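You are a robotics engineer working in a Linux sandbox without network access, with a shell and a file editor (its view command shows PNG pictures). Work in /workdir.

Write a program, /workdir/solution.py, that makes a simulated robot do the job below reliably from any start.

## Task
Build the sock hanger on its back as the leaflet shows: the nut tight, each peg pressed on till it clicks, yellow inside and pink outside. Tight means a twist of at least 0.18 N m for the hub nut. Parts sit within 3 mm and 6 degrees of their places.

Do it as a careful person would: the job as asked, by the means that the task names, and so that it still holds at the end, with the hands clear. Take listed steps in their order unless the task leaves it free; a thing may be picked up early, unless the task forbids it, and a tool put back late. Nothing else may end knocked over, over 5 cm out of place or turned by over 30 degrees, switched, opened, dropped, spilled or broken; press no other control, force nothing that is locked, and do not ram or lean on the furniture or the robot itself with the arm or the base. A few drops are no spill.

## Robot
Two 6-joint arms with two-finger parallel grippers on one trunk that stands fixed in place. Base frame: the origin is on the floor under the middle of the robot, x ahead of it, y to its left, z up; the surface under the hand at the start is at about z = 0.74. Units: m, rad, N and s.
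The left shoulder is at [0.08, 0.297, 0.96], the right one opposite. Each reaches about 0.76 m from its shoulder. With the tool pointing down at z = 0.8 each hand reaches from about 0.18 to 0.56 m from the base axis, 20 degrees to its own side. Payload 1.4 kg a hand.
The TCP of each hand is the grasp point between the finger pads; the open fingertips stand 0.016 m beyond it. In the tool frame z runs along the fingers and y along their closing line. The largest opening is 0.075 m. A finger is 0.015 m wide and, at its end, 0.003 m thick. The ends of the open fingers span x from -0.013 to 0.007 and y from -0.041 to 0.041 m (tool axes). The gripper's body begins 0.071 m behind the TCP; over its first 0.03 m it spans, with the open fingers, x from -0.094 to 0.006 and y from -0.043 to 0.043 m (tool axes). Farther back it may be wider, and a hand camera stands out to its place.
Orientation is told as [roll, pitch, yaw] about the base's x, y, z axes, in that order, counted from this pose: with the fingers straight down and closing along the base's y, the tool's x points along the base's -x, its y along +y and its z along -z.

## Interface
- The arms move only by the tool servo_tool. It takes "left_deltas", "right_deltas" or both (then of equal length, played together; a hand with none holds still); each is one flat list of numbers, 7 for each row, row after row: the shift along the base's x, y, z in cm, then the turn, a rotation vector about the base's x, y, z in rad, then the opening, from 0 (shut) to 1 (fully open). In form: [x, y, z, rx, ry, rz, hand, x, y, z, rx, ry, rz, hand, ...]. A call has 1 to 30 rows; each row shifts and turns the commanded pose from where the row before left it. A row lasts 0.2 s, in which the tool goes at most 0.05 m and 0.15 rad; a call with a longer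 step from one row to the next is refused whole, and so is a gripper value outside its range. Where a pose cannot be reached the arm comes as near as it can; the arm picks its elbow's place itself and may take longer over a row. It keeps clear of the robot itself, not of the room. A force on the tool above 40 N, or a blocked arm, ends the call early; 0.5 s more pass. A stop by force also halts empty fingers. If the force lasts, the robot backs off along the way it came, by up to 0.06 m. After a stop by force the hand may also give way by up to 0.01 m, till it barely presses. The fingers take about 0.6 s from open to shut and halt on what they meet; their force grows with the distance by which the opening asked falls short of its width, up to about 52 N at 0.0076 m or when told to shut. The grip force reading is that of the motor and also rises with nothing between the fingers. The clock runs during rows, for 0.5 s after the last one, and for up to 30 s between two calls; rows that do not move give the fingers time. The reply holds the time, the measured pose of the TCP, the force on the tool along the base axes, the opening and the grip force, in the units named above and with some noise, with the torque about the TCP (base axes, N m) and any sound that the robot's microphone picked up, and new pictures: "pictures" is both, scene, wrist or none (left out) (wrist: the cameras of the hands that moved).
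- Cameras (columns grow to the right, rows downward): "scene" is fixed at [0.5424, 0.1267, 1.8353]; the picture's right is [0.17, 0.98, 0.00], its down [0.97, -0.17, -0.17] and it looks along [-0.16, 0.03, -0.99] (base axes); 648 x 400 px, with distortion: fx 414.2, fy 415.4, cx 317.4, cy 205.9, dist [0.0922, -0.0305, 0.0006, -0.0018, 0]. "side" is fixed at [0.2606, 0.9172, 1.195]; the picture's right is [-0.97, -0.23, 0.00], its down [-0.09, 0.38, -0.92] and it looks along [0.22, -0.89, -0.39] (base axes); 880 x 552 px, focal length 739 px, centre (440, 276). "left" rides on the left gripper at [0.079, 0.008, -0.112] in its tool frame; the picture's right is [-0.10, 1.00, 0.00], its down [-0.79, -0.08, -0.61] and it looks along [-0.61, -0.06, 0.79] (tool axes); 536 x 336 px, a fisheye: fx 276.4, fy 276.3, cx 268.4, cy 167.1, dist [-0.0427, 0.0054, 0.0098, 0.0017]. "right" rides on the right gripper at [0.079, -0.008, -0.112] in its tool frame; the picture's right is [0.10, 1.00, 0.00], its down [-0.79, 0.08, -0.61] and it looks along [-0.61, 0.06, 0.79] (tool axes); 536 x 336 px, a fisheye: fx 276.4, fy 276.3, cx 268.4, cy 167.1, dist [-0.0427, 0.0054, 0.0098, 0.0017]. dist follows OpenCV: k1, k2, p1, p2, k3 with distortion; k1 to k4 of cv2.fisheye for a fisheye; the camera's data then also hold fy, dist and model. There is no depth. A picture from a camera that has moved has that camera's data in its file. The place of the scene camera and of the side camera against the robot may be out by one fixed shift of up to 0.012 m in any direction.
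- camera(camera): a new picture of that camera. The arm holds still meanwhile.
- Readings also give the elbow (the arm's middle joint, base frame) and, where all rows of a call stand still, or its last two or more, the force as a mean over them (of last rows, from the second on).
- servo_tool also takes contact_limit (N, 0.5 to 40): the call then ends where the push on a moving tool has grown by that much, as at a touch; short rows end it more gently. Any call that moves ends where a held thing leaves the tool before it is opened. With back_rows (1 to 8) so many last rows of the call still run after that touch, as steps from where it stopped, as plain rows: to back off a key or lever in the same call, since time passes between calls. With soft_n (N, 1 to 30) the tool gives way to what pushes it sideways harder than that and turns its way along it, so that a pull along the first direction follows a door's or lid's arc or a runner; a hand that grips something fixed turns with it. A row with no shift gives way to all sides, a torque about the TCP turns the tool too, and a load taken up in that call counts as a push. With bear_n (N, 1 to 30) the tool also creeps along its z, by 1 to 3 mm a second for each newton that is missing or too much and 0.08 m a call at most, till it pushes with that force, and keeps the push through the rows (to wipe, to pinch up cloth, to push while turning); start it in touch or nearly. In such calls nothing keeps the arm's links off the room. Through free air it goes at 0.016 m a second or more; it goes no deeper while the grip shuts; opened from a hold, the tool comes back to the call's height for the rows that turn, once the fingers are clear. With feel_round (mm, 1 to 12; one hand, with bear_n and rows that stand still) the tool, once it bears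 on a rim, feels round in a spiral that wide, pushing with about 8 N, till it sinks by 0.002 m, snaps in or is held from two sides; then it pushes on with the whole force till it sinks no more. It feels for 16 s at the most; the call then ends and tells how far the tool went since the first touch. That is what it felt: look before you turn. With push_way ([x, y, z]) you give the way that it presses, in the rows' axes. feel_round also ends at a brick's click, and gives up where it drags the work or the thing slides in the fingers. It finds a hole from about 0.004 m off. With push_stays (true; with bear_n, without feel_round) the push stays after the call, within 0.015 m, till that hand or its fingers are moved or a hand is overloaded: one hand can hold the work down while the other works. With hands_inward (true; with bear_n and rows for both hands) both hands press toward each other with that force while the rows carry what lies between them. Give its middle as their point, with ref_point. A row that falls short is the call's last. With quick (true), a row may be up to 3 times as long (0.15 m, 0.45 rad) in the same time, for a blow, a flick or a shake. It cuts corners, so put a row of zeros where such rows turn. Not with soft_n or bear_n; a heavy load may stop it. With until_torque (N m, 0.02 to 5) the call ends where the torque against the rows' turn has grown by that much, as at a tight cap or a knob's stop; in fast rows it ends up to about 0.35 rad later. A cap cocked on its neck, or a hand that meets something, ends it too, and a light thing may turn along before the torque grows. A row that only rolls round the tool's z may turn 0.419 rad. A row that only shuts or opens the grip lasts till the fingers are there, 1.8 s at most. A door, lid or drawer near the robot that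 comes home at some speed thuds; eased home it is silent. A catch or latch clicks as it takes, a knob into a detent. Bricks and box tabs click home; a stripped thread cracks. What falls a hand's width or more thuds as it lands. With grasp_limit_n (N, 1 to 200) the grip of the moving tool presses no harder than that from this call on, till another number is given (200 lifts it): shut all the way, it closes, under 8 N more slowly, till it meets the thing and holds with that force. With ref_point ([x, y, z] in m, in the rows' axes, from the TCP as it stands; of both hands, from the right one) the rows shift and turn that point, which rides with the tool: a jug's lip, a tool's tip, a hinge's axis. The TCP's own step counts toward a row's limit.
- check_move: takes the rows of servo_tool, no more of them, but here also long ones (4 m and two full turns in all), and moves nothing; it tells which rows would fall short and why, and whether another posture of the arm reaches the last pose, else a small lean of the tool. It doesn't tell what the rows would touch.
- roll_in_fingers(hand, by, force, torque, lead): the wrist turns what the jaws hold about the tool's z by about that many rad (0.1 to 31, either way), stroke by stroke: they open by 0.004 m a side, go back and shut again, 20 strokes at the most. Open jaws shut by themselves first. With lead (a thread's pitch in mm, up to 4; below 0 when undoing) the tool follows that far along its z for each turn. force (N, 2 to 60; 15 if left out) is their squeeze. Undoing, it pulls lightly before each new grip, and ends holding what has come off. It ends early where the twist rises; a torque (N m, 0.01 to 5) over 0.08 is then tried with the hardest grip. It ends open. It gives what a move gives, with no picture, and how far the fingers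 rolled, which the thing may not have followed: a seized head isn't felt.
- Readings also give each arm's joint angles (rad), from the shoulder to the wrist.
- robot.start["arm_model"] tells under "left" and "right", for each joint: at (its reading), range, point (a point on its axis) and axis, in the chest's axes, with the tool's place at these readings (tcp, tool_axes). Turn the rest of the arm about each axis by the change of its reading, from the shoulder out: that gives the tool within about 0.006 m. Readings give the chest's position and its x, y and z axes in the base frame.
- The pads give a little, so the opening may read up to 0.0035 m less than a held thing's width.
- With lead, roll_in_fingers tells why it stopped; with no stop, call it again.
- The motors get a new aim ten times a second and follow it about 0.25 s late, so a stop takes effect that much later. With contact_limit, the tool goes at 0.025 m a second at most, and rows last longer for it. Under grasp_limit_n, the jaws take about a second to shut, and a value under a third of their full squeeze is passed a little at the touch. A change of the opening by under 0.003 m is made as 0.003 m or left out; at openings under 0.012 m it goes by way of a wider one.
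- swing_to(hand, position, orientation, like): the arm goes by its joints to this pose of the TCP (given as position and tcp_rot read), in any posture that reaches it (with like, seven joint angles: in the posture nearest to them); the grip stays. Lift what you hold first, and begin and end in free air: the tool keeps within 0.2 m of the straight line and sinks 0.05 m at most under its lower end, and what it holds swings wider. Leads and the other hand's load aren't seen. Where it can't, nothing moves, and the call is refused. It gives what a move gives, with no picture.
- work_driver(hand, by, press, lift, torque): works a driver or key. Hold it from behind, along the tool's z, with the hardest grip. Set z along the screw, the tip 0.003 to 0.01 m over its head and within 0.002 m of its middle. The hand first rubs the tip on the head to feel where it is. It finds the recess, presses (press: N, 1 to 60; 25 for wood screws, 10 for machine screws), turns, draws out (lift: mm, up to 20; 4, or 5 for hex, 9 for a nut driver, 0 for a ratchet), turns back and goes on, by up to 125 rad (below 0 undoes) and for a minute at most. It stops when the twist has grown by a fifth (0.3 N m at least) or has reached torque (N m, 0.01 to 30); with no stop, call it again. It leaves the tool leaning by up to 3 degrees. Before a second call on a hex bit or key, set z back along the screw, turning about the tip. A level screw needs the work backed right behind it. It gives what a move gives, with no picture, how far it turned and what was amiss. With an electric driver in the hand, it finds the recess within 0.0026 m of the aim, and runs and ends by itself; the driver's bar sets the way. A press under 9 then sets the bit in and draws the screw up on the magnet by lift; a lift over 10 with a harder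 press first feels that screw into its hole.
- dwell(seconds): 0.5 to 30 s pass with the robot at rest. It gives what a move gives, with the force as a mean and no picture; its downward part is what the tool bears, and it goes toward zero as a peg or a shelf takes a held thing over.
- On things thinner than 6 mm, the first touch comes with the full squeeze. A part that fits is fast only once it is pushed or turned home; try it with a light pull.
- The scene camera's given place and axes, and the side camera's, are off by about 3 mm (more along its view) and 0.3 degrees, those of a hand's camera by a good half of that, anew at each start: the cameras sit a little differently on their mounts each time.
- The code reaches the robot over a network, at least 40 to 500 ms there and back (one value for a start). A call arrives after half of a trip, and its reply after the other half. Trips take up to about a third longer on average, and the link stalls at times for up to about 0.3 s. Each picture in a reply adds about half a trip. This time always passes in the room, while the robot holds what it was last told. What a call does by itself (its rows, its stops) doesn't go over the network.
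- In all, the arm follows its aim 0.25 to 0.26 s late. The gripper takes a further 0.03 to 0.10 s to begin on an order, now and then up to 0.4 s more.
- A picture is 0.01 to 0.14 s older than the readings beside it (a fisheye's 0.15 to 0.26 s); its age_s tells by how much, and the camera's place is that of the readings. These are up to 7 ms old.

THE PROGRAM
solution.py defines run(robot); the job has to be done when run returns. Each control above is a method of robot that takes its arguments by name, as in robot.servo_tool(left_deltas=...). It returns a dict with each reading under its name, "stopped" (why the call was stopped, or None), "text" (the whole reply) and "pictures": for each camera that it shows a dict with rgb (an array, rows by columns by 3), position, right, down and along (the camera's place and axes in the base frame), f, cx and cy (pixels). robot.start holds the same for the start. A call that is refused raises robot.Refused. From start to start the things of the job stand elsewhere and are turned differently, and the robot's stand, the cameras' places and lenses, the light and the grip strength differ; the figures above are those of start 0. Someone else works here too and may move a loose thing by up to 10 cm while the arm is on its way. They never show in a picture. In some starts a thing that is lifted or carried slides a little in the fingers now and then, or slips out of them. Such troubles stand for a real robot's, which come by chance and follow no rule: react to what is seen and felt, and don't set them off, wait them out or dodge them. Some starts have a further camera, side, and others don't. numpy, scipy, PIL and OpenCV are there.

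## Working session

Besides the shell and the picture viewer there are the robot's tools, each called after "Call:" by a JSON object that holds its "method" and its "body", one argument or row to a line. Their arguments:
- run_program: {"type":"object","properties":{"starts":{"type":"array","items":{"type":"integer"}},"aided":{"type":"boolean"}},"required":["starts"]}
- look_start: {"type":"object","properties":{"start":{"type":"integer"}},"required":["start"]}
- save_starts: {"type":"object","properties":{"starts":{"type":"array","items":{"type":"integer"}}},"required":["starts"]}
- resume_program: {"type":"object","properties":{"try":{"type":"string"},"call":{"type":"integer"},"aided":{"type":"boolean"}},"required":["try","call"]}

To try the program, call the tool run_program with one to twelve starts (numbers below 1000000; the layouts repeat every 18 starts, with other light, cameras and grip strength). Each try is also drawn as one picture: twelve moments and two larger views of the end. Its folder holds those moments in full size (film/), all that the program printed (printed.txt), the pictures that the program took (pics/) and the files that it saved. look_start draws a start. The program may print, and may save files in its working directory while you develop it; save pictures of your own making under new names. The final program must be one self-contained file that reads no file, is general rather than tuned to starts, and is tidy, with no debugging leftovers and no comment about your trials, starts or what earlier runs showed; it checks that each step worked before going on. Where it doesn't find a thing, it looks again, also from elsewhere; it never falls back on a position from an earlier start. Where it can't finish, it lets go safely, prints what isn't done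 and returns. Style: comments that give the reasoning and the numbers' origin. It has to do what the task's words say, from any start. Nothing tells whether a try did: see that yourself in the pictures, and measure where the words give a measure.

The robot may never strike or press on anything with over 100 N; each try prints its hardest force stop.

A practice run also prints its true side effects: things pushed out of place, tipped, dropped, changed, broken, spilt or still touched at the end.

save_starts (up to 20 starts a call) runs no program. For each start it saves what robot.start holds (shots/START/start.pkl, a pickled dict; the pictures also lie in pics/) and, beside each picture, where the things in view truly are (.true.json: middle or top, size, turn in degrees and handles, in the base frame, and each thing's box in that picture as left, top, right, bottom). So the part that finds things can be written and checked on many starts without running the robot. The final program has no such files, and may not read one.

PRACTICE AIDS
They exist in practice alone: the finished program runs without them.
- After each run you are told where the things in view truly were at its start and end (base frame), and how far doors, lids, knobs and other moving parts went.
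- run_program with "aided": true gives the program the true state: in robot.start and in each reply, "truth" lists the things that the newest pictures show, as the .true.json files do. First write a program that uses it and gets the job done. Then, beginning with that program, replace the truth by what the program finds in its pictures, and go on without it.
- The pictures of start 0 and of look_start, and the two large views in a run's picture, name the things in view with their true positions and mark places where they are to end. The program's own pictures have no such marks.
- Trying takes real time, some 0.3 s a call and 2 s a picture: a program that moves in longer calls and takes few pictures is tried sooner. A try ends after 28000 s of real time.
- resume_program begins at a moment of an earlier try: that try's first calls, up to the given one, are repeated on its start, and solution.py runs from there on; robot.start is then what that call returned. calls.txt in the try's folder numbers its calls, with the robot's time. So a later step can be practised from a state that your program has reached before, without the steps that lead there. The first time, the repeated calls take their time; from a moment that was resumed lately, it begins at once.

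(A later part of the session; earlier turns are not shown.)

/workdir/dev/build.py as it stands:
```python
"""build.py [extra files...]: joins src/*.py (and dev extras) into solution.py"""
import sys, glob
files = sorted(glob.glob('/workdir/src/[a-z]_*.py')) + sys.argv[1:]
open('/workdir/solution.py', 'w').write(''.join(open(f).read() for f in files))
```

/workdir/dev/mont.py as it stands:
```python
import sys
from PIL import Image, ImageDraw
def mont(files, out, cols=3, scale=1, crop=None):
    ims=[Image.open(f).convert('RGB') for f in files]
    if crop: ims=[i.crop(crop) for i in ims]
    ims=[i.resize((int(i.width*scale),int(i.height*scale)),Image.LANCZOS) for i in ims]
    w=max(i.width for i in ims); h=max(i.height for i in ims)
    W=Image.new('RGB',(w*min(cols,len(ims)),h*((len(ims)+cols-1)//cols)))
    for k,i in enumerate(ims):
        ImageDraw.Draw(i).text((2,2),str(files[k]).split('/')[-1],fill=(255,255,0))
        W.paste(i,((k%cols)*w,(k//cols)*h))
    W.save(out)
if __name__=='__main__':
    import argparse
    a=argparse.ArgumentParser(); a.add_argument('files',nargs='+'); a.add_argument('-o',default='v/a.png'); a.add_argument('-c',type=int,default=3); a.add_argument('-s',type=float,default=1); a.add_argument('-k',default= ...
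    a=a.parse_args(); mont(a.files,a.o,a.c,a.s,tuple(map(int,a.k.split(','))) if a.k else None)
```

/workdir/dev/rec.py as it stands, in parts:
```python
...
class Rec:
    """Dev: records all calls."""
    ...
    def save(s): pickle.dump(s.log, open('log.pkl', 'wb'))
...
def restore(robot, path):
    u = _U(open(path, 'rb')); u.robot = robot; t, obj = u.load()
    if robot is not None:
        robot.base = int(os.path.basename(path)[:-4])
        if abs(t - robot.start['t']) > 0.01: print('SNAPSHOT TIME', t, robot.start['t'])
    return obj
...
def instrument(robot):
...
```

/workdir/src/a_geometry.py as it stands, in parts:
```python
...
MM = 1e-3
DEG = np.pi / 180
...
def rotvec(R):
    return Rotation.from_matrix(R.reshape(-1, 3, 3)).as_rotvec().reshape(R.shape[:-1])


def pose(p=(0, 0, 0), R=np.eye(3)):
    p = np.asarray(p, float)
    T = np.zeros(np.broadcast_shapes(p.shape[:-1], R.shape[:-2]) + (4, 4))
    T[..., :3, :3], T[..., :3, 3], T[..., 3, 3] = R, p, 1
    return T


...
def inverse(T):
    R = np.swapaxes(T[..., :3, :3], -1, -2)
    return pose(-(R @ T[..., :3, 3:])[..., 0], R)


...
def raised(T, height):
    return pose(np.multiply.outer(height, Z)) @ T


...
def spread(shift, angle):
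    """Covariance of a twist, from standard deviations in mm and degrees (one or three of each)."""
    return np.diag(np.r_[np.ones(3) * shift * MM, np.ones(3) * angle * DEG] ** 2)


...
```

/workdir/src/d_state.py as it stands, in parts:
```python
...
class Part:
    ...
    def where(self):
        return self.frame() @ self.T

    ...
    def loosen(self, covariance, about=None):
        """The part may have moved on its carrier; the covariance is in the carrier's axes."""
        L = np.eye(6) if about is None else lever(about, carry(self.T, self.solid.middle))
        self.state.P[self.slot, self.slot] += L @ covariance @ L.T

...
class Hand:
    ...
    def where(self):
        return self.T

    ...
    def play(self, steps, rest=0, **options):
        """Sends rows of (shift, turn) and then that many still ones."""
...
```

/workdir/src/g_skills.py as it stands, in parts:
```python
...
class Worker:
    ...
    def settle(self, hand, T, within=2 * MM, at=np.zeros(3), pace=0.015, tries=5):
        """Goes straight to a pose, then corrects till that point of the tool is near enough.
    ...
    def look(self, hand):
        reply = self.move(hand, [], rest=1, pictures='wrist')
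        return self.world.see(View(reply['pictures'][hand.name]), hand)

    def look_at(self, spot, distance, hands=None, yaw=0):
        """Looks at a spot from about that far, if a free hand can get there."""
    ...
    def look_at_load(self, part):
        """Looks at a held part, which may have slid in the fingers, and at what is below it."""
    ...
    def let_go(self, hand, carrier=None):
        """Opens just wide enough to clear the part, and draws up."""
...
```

```bash
cd /workdir; cat runs/010_start0/trace.txt | cut -c1-220
```

```text
[3 t6] look_at [0.38 0.4  0.75] 0.31
[5 t9]   see left 4.7s warm:0.9/0.90 warm:0.9/0.91 thub:1.0/0.73 ppeg:1.0/0.84 ppeg:1.0/0.57 ypeg:1.0/0.61 ypeg:1.0/0.58 missing ['white arm', 'white arm', 'teal hook', 'white disc', 'red nut', 'yellow peg', 'yellow peg'
[5 t9] look_at [0.56 0.43 0.75] 0.31
[7 t16]   see left 1.8s warm:0.2/0.91 ppeg:0.6/0.75 ypeg:0.6/0.33 wdisc:1.0/0.90 rnut:1.0/0.87 missing ['white arm', 'white arm', 'teal hook', 'yellow peg', 'yellow peg', 'pink peg', 'pink peg']
[7 t16] look_at [0.56 0.2  0.75] 0.31
[9 t22]   see left 3.2s thub:1.0/0.61 wdisc:1.0/0.90 warm:0.9/0.48 warm:1.0/0.79 missing ['teal hook', 'yellow peg', 'yellow peg', 'pink peg', 'pink peg']
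[9 t22] look_at [0.35 0.19 0.75] 0.31
[11 t28]   see left 0.8s warm:0.9/0.85 warm:0.8/0.85 warm:1.0/0.46 thub:0.8/0.60 ypeg:1.0/0.69 ppeg:1.0/0.78 ppeg:1.0/0.80 missing ['teal hook', 'yellow peg', 'yellow peg', 'pink peg', 'pink peg']
[11 t28] look_at [ 0.38 -0.21  0.75] 0.31
[14 t37]   see right 1.5s warm:1.0/0.56 ppeg:1.0/0.86 ppeg:1.0/0.51 ypeg:1.0/0.63 ypeg:1.0/0.46 missing ['teal hook']
[14 t37] look_at [ 0.56 -0.24  0.75] 0.31
[16 t41]   see right 0.7s ppeg:0.6/0.71 ypeg:0.9/0.82 thook:1.0/0.50 missing []
[16 t41] look_at [ 0.56 -0.01  0.75] 0.31
[18 t45]   see right 0.3s warm:0.1/0.99 thook:0.5/0.62 thub:1.0/0.46 warm:0.7/0.51 missing []
[18 t45] look_at [ 0.35 -0.01  0.75] 0.31
[20 t48]   see right 0.4s warm:1.0/0.58 warm:1.0/0.71 thub:0.8/0.83 ypeg:1.0/0.66 ppeg:1.0/0.83 ppeg:1.0/0.71 missing []
[20 t48] look_at [ 0.4  -0.04  0.76] 0.21
[22 t52]   see right 3.1s warm:1.0/0.64 warm:0.5/0.80 thub:1.0/0.53 ypeg:1.0/0.60 warm:0.7/0.81 thook:0.2/0.60 ppeg:1.0/0.86 ppeg:1.0/0.59 ypeg:0.9/0.73 missing []
[22 t52] take white arm right cost 0.4 at [ 417.06 -102.71  746.7 ] yaw 103 tilt 0 lean 9 w 13 to [ 355.7  -122.39  747.  ] yaw 19 tilt 0
[24 t60]   see right 0.2s warm:1.0/0.96 thub:0.3/0.50 missing []
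[26 t62]   see right 1.0s warm:1.0/0.96 thub:0.1/0.61 missing []
[30 t68] put_down white arm [ 355.7  -122.39  747.  ] yaw 19 tilt 0
[32 t72]   see right 1.2s warm*:0.4/0.90 ypeg:1.0/0.63 ppeg:1.0/0.79 ppeg:0.9/0.74 thook:0.7/0.58 ypeg:1.0/0.74 warm:0.7/0.71 thub:1.0/0.68 missing []
[43 t84]   see right 0.6s warm:1.0/0.94 ypeg:1.0/0.53 ppeg:1.0/0.78 ppeg:0.5/0.77 thook:0.2/0.56 ypeg:1.0/0.73 warm:0.6/0.63 thub:0.7/0.62 missing []
[43 t84] look_at [0.44 0.12 0.77] 0.21
[46 t94]   see left 2.7s warm:0.2/0.93 thub:1.0/0.61 warm:0.8/0.64 warm:0.9/0.71 ypeg:0.4/0.33 thook:1.0/0.67 ppeg:0.8/0.77 ypeg:0.4/0.62 ppeg:1.0/0.84 ypeg:0.2/0.45 rnut:1.0/0.85 missing []
[46 t94] take teal hub left cost 0.3 at [435.48 115.08 747.08] yaw -5 tilt 0 lean 9 w 16 to [447.09  35.07 747.  ] yaw -0 tilt 0
[48 t100]   see left 2.3s warm:0.1/0.89 warm:0.5/0.68 thub:1.0/0.63 warm:0.8/0.55 ypeg:1.0/0.66 wdisc:0.5/0.84 ppeg:1.0/0.78 missing []
[52 t106]   see left 0.3s warm:0.1/0.63 warm:0.5/0.65 thub:0.8/0.65 warm:1.0/0.49 ypeg:1.0/0.65 wdisc:0.2/0.79 ppeg:0.5/0.75 missing []
[55 t109] put_down teal hub [447.09  35.07 747.  ] yaw -0 tilt 0
[57 t111]   see left 0.4s thub*:0.7/0.62 warm:1.0/0.73 thook:0.6/0.71 ypeg:1.0/0.61 ppeg:0.9/0.73 ppeg:1.0/0.33 ypeg:1.0/0.76 missing []
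[63 t119]   see left 0.4s thub:1.0/0.64 warm:0.8/0.67 ypeg:1.0/0.56 ppeg:1.0/0.65 ppeg:1.0/0.35 ypeg:1.0/0.76 missing []
[63 t119] look_at [0.35 0.22 0.76] 0.21
[65 t123]   see left 1.4s warm:0.8/0.95 warm:0.9/0.79 ypeg:1.0/0.54 thub:0.8/0.71 warm:0.8/0.54 ppeg:0.6/0.66 ppeg:1.0/0.71 ypeg:0.8/0.46 missing []
[65 t123] take white arm left cost 0.5 at [408.07 214.37 742.95] yaw 169 tilt 6 lean 9 w 13 to [428.18  53.09 747.02] yaw 135 tilt 0
[67 t126]   see left 1.8s warm:0.8/0.97 warm:0.4/0.67 ypeg:1.0/0.72 thub:0.4/0.84 warm:0.9/0.48 ppeg:0.9/0.74 ppeg:1.0/0.87 ypeg:0.7/0.53 rnut:0.8/0.85 missing []
[69 t130]   see left 1.9s warm:0.8/0.90 warm:0.6/0.66 ypeg:1.0/0.75 thub:0.4/0.67 warm:0.8/0.41 ppeg:0.5/0.84 ppeg:1.0/0.80 ypeg:0.5/0.51 rnut:0.8/0.76 missing []
[75 t139]   see left 0.3s warm*:0.4/0.89 warm:0.1/0.98 thub:0.4/0.59 warm:0.6/0.43 ypeg:0.1/0.80 missing []
[78 t142]   see left 0.3s warm*:0.4/0.92 thub:0.1/0.60 warm:0.2/0.25 missing []
```

```bash
cd /workdir && python dev/mont.py runs/010_start0/ov/00{09,14,20,22,32,43,57,75,78}.jpg -c 3 -s 0.55 -o v/a.png
```

```text
(no output)
```

View /workdir/v/a.png

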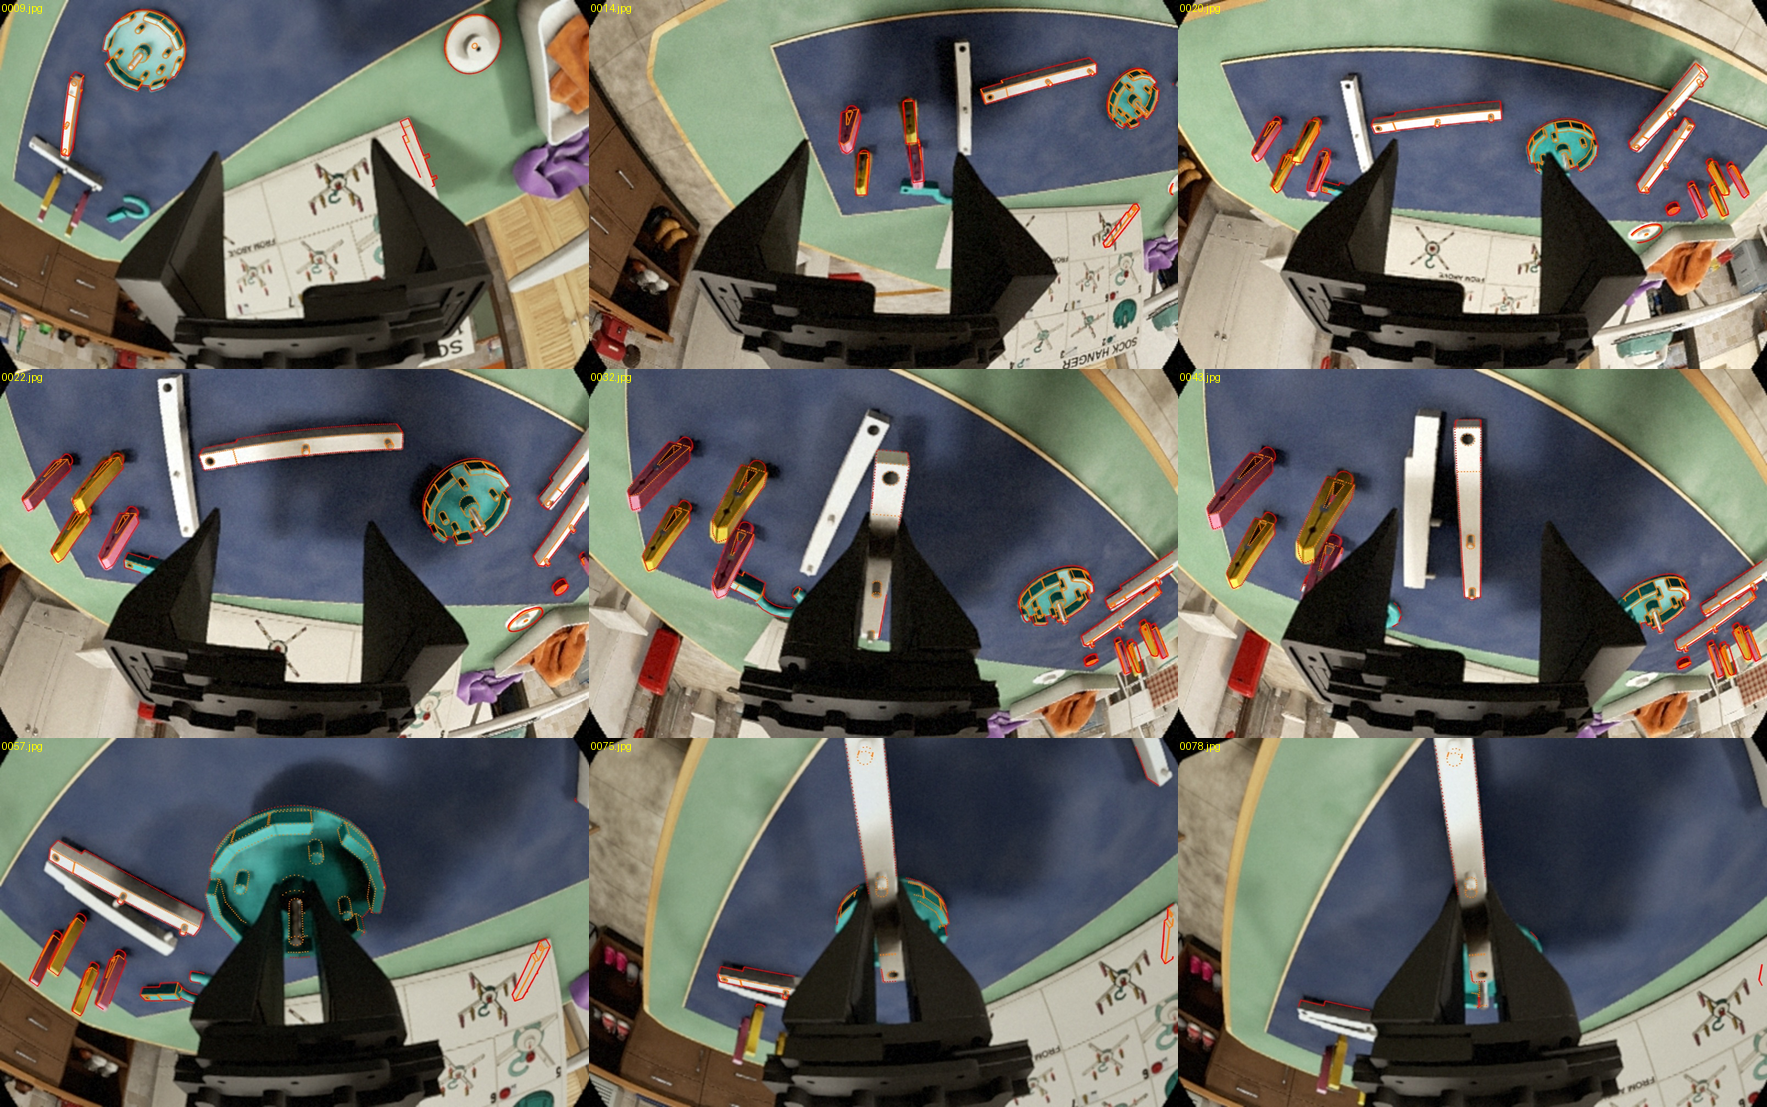

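```bash
cd /workdir && cat > dev/main2.py <<'E'

def run(robot):
    robot = Rec(robot); say = instrument(robot)
    job, part, carrier, seat = restore(robot, '/workdir/runs/010_start0/snap/78.pkl')
    hand = part.carrier
    def tool(height, off=(0, 0)): return raised(carrier.where() @ seat @ pose(np.r_[off, 0] * MM), height) @ inverse(part.T)
    def rel():
        d = inverse(carrier.where() @ seat) @ part.where(); return f'{d[:3, 3] / MM} {rotvec(d[:3, :3]) / DEG} f {hand.force}'
    try:
        for off in ((0, 0), (0.8, 0), (-0.8, 0), (0, 0.8), (0, -0.8), (1.6, 0), (-1.6, 0), (0, 1.6), (0, -1.6)):
            job.settle(hand, tool(0.06, (25, 0)) , 3 * MM); job.look_at_load(part); hub0 = carrier.where()
            job.settle(hand, tool(0.025), 2 * MM); job.look_at_load(part)
            n = robot.n()
            job.settle(hand, tool(0.0125, off), 0.35 * MM, part.T[:3, 3], tries=10)
            print(off, 'tries', robot.n() - n, rel())
            for k in range(2):
                hand.play(np.tile([0, 0, -1.5 * MM, 0, 0, 0], (5, 1)), rest=1); print('   down', rel())
            job.settle(hand, raised(hand.T, 0.025), 8 * MM, pace=0.005)
    except Exception: traceback.print_exc()
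    finally: robot.save()
E
python dev/build.py dev/rec.py dev/main2.py
```

```text
(no output)
```

Call:
{"method": "resume_program", "body": {
  "try": "010_start0",
  "call": 78,
  "aided": true
}}

```text
start 0: the program ran to its end; ended at 302 s after 147 calls; force stops 0; side effects: socks arm0 is still touched; picture: runs/011_start0/film.png
truly, at the start (base frame, m): hanger hub middle [0.435, 0.118, 0.766], turned -95.0 degrees; hanger arm middle [0.343, 0.228, 0.759], turned 167.0 degrees; hanger arm middle [0.424, 0.275, 0.759], turned 0.0 degrees; hanger arm middle [0.402, -0.036, 0.759], turned 103.0 degrees; hanger arm middle [0.424, -0.125, 0.759], turned 0.0 degrees; hanger hook middle [0.556, -0.16, 0.755], turned 73.0 degrees; clamp disc middle [0.647, 0.386, 0.746], turned -11.0 degrees; hub nut middle [0.544, 0.386, 0.754], turned -84.0 degrees; yellow hanger peg middle [0.42, 0.385, 0.78], turned -90.0 degrees; yellow hanger peg middle [0.48, 0.445, 0.78], turned -90.0 degrees; yellow hanger peg middle [0.42, -0.185, 0.78], turned -90.0 degrees; yellow hanger peg middle [0.48, -0.245, 0.78], turned -90.0 degrees; pink hanger peg middle [0.48, 0.385, 0.78], turned -90.0 degrees; pink hanger peg middle [0.42, 0.445, 0.78], turned -90.0 degrees; pink hanger peg middle [0.48, -0.185, 0.78], turned -90.0 degrees; pink hanger peg middle [0.42, -0.245, 0.78], turned -90.0 degrees
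truly, at the end (base frame, m): hanger hub middle [0.449, 0.035, 0.766], turned -89.0 degrees; hanger arm middle [0.382, 0.105, 0.783], turned 136.0 degrees; hanger arm middle [0.424, 0.275, 0.759], turned 0.0 degrees; hanger arm middle [0.418, -0.098, 0.759], turned 26.0 degrees; hanger arm middle [0.425, -0.128, 0.753], turned 16.0 degrees; hanger hook middle [0.556, -0.16, 0.755], turned 73.0 degrees; clamp disc middle [0.647, 0.386, 0.746], turned -11.0 degrees; hub nut middle [0.544, 0.386, 0.754], turned -84.0 degrees; yellow hanger peg middle [0.42, 0.385, 0.78], turned -90.0 degrees; yellow hanger peg middle [0.48, 0.445, 0.78], turned -90.0 degrees; yellow hanger peg middle [0.42, -0.185, 0.78], turned -90.0 degrees; yellow hanger peg middle [0.48, -0.245, 0.78], turned -90.0 degrees; pink hanger peg middle [0.48, 0.385, 0.78], turned -90.0 degrees; pink hanger peg middle [0.42, 0.445, 0.78], turned -90.0 degrees; pink hanger peg middle [0.48, -0.185, 0.78], turned -90.0 degrees; pink hanger peg middle [0.42, -0.245, 0.78], turned -90.0 degrees
(0, 0) tries 10 [ 0.37  0.46 11.84] [0.24 0.09 0.07] f [ 1.6  0.  -0.3]
   down [ 0.93 -0.07  6.69] [0.24 0.21 0.07] f [-0.9  0.6  4.1]
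   down [0.54 0.25 3.04] [ 0.24 -0.02  0.07] f [ 0.1 -1.8 13.8]
(0.8, 0) tries 10 [ 1.33 -0.31 12.07] [ 0.15 -0.06  0.21] f [-1.4  1.3  0.5]
   down [1.43 0.37 6.25] [ 0.04 -0.06  0.1 ] f [-0.7  1.   2.9]
   down [1.55 0.52 2.53] [ 0.04 -0.18  0.1 ] f [-2.2  0.4 16.2]
(-0.8, 0) tries 5 [-1.03  0.09 12.35] [-0.07  0.24 -0.04] f [ 2.6 -1.6 -0.5]
   down [-0.91 -0.66  6.14] [-0.08  0.41  0.08] f [-2.   1.2  1.7]
   down [-0.91  0.04  3.61] [-0.12  0.24 -0.03] f [-3.3  2.9  9.9]
(0, 0.8) tries 10 [ 0.15  0.58 12.8 ] [-0.07  0.06 -0.02] f [ 0.6  0.4 -0.9]
   down [-0.5   0.37  6.37] [-0.08  0.17 -0.02] f [-1.5  0.7  0.7]
   down [-0.4   0.41  3.95] [-0.07  0.29 -0.08] f [-0.8 -0.9 10.3]
(0, -0.8) tries 10 [-0.35 -1.34 12.75] [0.08 0.11 0.14] f [-2.   1.3  0.1]
   down [-0.35 -0.97  5.85] [0.08 0.11 0.14] f [-0.7  0.5 -0.6]
   down [-0.76 -0.95  3.56] [0.09 0.22 0.02] f [-2.8  2.1 11.4]
(1.6, 0) tries 8 [ 1.54 -0.19 12.76] [-0.    0.01  0.12] f [-3.   2.7  0.9]
   down [ 0.74 -1.14  7.71] [0.   0.07 0.12] f [ 0.  -0.6  0.7]
   down [ 0.23 -0.96  4.56] [0.06 0.01 0.13] f [-1.7  0.6 11.3]
(-1.6, 0) tries 10 [-1.72  0.71 12.9 ] [ 0.03 -0.24 -0.17] f [0.2 0.3 1.1]
   down [-2.53  0.05  6.11] [ 0.03 -0.35  0.06] f [-3.1  2.3  1.2]
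   down [-2.52 -0.33  3.05] [-0.1  -0.01  0.07] f [ 0.9 -0.7 10.6]
(0, 1.6) tries 10 [-0.26  1.43 12.44] [-0.   -0.11  0.06] f [ 1.3 -0.3 -0.6]
   down [0.89 1.88 6.74] [-0.   -0.23  0.06] f [-1.8  0.7 -0.2]
   down [0.53 2.19 3.44] [-0.   -0.23  0.06] f [-1.9  1.1 10.4]
(0, -1.6) tries 2 [-0.02 -1.61 12.75] [-0.02 -0.41 -0.2 ] f [-1.9  0.7 -0.9]
   down [-0.46 -1.96  6.09] [-0.02 -0.41 -0.08] f [ 0.9 -1.4  3.8]
   down [-0.27 -2.11  3.79] [-0.02 -0.53 -0.08] f [ 0.  -0.7 13.4]
```

```bash
cd /workdir && ls runs/011_start0/film runs/011_start0/ov | head -50; tail -22 runs/011_start0/trace.txt | cut -c1-150 | head -8
```

```text
runs/011_start0/film:
00_0s.png
01_21s.png
02_40s.png
03_71s.png
04_89s.png
05_106s.png
06_125s.png
07_149s.png
08_177s.png
09_220s.png
10_258s.png
11_302s.png

runs/011_start0/ov:
0080.jpg
0083.jpg
0099.jpg
0101.jpg
0117.jpg
0119.jpg
0129.jpg
0132.jpg
0147.jpg
0150.jpg
0166.jpg
0169.jpg
0182.jpg
0185.jpg
0200.jpg
0202.jpg
0217.jpg
0220.jpg
[80 t144]   see left 0.3s warm*:0.4/0.86 warm:0.5/0.93 thub:0.1/0.61 warm:0.4/0.37 missing []
[83 t148]   see left 0.3s warm*:0.4/0.90 warm:0.1/0.99 thub:0.2/0.40 warm:0.3/0.28 missing []
[99 t164]   see left 0.3s warm*:0.5/0.86 warm:0.5/0.94 thub:0.1/0.57 warm:0.4/0.35 missing []
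[101 t167]   see left 0.3s warm*:0.4/0.89 warm:0.1/0.99 thub:0.2/0.46 warm:0.3/0.28 missing []
[117 t183]   see left 0.3s warm*:0.4/0.86 warm:0.5/0.94 thub:0.1/0.61 warm:0.4/0.38 missing []
[119 t186]   see left 0.3s warm*:0.4/0.88 warm:0.2/0.98 thub:0.1/0.36 warm:0.3/0.28 missing []
[129 t198]   see left 0.2s warm*:0.4/0.86 warm:0.5/0.92 warm:0.3/0.31 missing []
[132 t201]   see left 0.3s warm*:0.4/0.88 warm:0.2/0.99 warm:0.1/0.24 missing []
```

View /workdir/runs/011_start0/film.png

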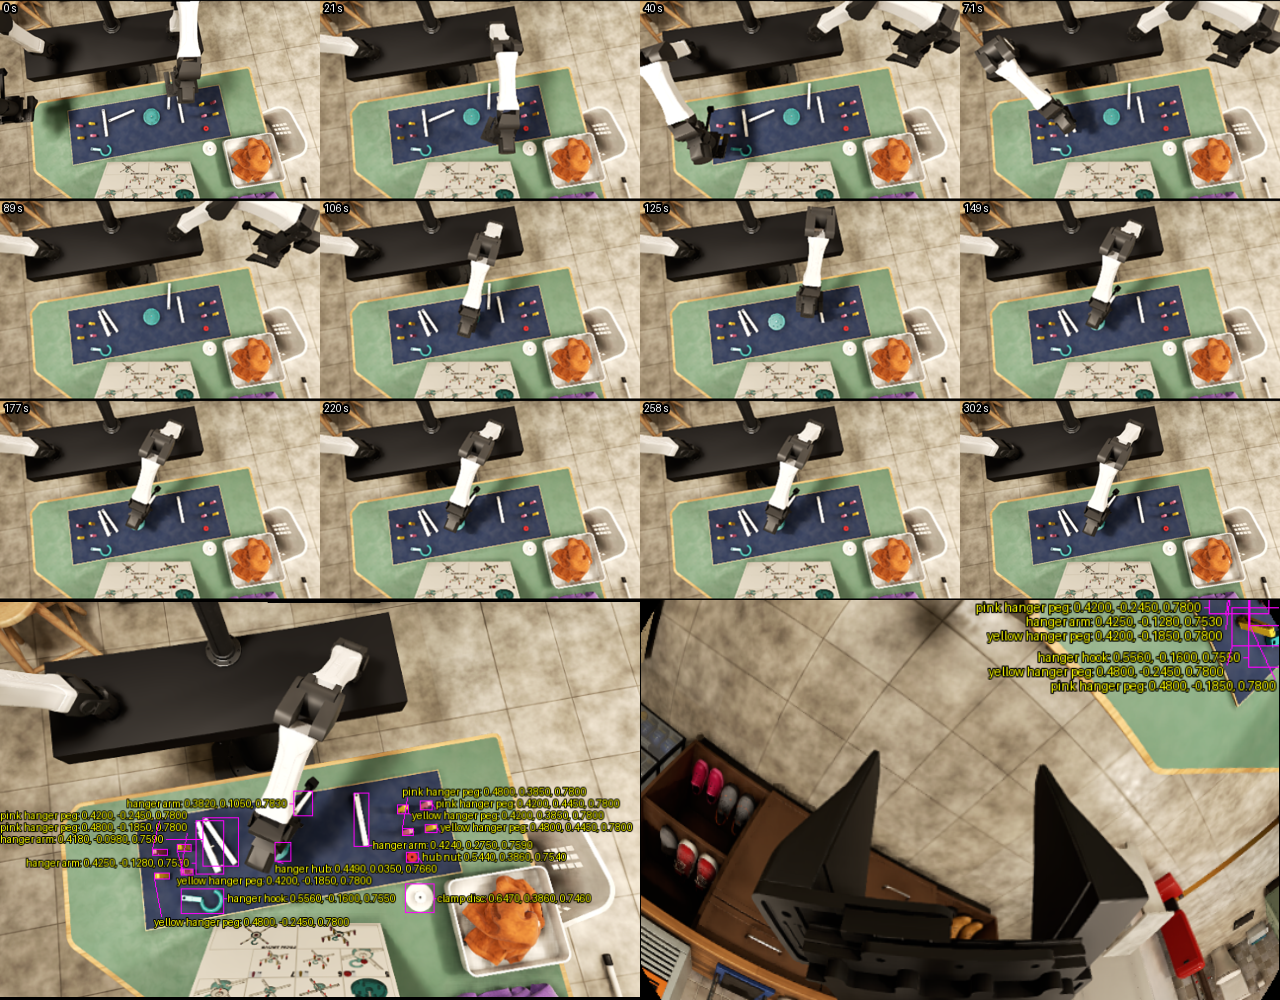

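```bash
cd /workdir && cat > dev/main2.py <<'E'

def run(robot):
    robot = Rec(robot); say = instrument(robot)
    job, part, carrier, seat = restore(robot, '/workdir/runs/010_start0/snap/78.pkl')
    hand = part.carrier
    def tool(height, off=(0, 0)): return raised(carrier.where() @ seat @ pose(np.r_[off, 0] * MM), height) @ inverse(part.T)
    def rel():
        d = inverse(carrier.where() @ seat) @ part.where(); return f'{d[:3, 3] / MM} {rotvec(d[:3, :3]) / DEG} f {hand.force}'
    try:
        job.settle(hand, tool(0.05), 3 * MM)
        job.settle(hand, tool(0.05, (-60, 0)) , 3 * MM); job.look_at_load(part)
        job.settle(hand, tool(0.05), 3 * MM)
        job.settle(hand, tool(0.0135), 0.7 * MM, part.T[:3, 3], tries=6); print(rel())
        for k in range(9):
            hand.play([0, 0, -2 * MM, 0, 0, 0], rest=1); print('   down', rel())
        job.look(hand); print('look', rel())
        hand.play([0, 0, 5 * MM, 0, 0, 0], rest=1); print('   up', rel())
        job.let_go(hand, carrier); part.loosen(spread(2, 2))
        for yaw in (0.4, -0.5, -1.2):
            job.look_at(part.where()[:3, 3], 0.165, [hand], yaw); print('seen', rel())
    except Exception: traceback.print_exc()
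    finally: robot.save()
E
python dev/build.py dev/rec.py dev/main2.py
```

```text
(no output)
```

Call:
{"method": "resume_program", "body": {
  "try": "010_start0",
  "call": 78,
  "aided": true
}}

```text
start 0: the program ran to its end; ended at 179 s after 30 calls; force stops 0; side effects: none; picture: runs/012_start0/film.png
truly, at the start (base frame, m): hanger hub middle [0.435, 0.118, 0.766], turned -95.0 degrees; hanger arm middle [0.343, 0.228, 0.759], turned 167.0 degrees; hanger arm middle [0.424, 0.275, 0.759], turned 0.0 degrees; hanger arm middle [0.402, -0.036, 0.759], turned 103.0 degrees; hanger arm middle [0.424, -0.125, 0.759], turned 0.0 degrees; hanger hook middle [0.556, -0.16, 0.755], turned 73.0 degrees; clamp disc middle [0.647, 0.386, 0.746], turned -11.0 degrees; hub nut middle [0.544, 0.386, 0.754], turned -84.0 degrees; yellow hanger peg middle [0.42, 0.385, 0.78], turned -90.0 degrees; yellow hanger peg middle [0.48, 0.445, 0.78], turned -90.0 degrees; yellow hanger peg middle [0.42, -0.185, 0.78], turned -90.0 degrees; yellow hanger peg middle [0.48, -0.245, 0.78], turned -90.0 degrees; pink hanger peg middle [0.48, 0.385, 0.78], turned -90.0 degrees; pink hanger peg middle [0.42, 0.445, 0.78], turned -90.0 degrees; pink hanger peg middle [0.48, -0.185, 0.78], turned -90.0 degrees; pink hanger peg middle [0.42, -0.245, 0.78], turned -90.0 degrees
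truly, at the end (base frame, m): hanger hub middle [0.448, 0.036, 0.766], turned -89.0 degrees; hanger arm middle [0.38, 0.102, 0.765], turned 136.0 degrees; hanger arm middle [0.424, 0.275, 0.759], turned 0.0 degrees; hanger arm middle [0.418, -0.098, 0.759], turned 26.0 degrees; hanger arm middle [0.425, -0.128, 0.753], turned 16.0 degrees; hanger hook middle [0.556, -0.16, 0.755], turned 73.0 degrees; clamp disc middle [0.647, 0.386, 0.746], turned -11.0 degrees; hub nut middle [0.544, 0.386, 0.754], turned -84.0 degrees; yellow hanger peg middle [0.42, 0.385, 0.78], turned -90.0 degrees; yellow hanger peg middle [0.48, 0.445, 0.78], turned -90.0 degrees; yellow hanger peg middle [0.42, -0.185, 0.78], turned -90.0 degrees; yellow hanger peg middle [0.48, -0.245, 0.78], turned -90.0 degrees; pink hanger peg middle [0.48, 0.385, 0.78], turned -90.0 degrees; pink hanger peg middle [0.42, 0.445, 0.78], turned -90.0 degrees; pink hanger peg middle [0.48, -0.185, 0.78], turned -90.0 degrees; pink hanger peg middle [0.42, -0.245, 0.78], turned -90.0 degrees
[-0.23  0.72 13.77] [ 0.   -0.03 -0.13] f [-4.9  2.8  0.9]
   down [ 0.33 -0.13 12.52] [-0.1  -0.25 -0.06] f [-2.7  1.  -0.2]
   down [ 0.31  0.06 10.52] [-0.1  -0.14 -0.06] f [-2.5  0.7  0.1]
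   down [-0.05  0.35  8.11] [-0.1  -0.25 -0.12] f [-0.2  0.3  0.7]
   down [0.22 0.37 6.74] [-0.09 -0.25 -0.12] f [-0.7  1.3  2.9]
   down [ 0.43 -0.05  6.03] [-0.1  -0.25 -0.06] f [-1.   0.1  5.5]
   down [ 0.39 -0.27  5.65] [-0.1  -0.25 -0.06] f [-2.1  0.3  8. ]
   down [ 0.3  -0.64  4.73] [-0.09 -0.14 -0.06] f [-1.8  1.4 10.5]
   down [-0.3  -0.05  3.62] [-0.1  -0.25 -0.06] f [-3.1  1.9 10.7]
   down [-0.14 -0.35  2.41] [-0.1  -0.25 -0.06] f [-2.2  1.4 12.5]
look [-0.33 -0.14  3.5 ] [-0.14  0.44 -0.15] f [-1.23  0.92 13.02]
   up [-0.46 -0.73  4.3 ] [-0.13  0.55 -0.15] f [-0.5  0.5  7.7]
seen [ 2.78  0.08 10.71] [-1.38  4.96 -0.01] f [-0.94  0.31  0.56]
seen [ 2.98  0.26 11.02] [-1.19  5.05  0.03] f [-0.3   0.25  0.75]
seen [ 3.07  0.57 11.05] [0.06 5.09 0.07] f [-0.26  0.56 -0.46]
```

```bash
cd /workdir; cut -c1-150 runs/012_start0/trace.txt; python dev/mont.py runs/012_start0/ov/*.jpg -c 2 -s 1 -k 136,0,936,520 -o v/a.png
```

```text
[81 t146]   see left 0.4s warm*:0.5/0.89 thub:0.7/0.65 warm:0.8/0.62 ypeg:0.5/0.58 ppeg:0.2/0.74 ppeg:0.2/0.50 missing []
[99 t164]   see left 0.3s warm*:0.4/0.91 missing []
[102 t168] look_at [0.43 0.05 0.75] 0.165
[104 t172]   see left 0.4s warm:0.8/0.80 thub:0.9/0.58 warm:0.6/0.59 warm:0.9/0.64 thook:0.8/0.55 ypeg:0.2/0.75 ppeg:1.0/0.65 rnut:1.0/0.73 missing []
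[104 t172] look_at [0.43 0.05 0.76] 0.165
[106 t176]   see left 0.4s warm:0.4/0.95 thub:0.9/0.62 warm:0.7/0.66 thook:0.1/0.57 ypeg:1.0/0.60 ppeg:0.7/0.34 missing []
[106 t176] look_at [0.43 0.05 0.76] 0.165
[108 t179]   see left 0.3s warm:0.4/0.97 thub:0.9/0.66 warm:0.6/0.73 thook:0.1/0.88 missing []
```

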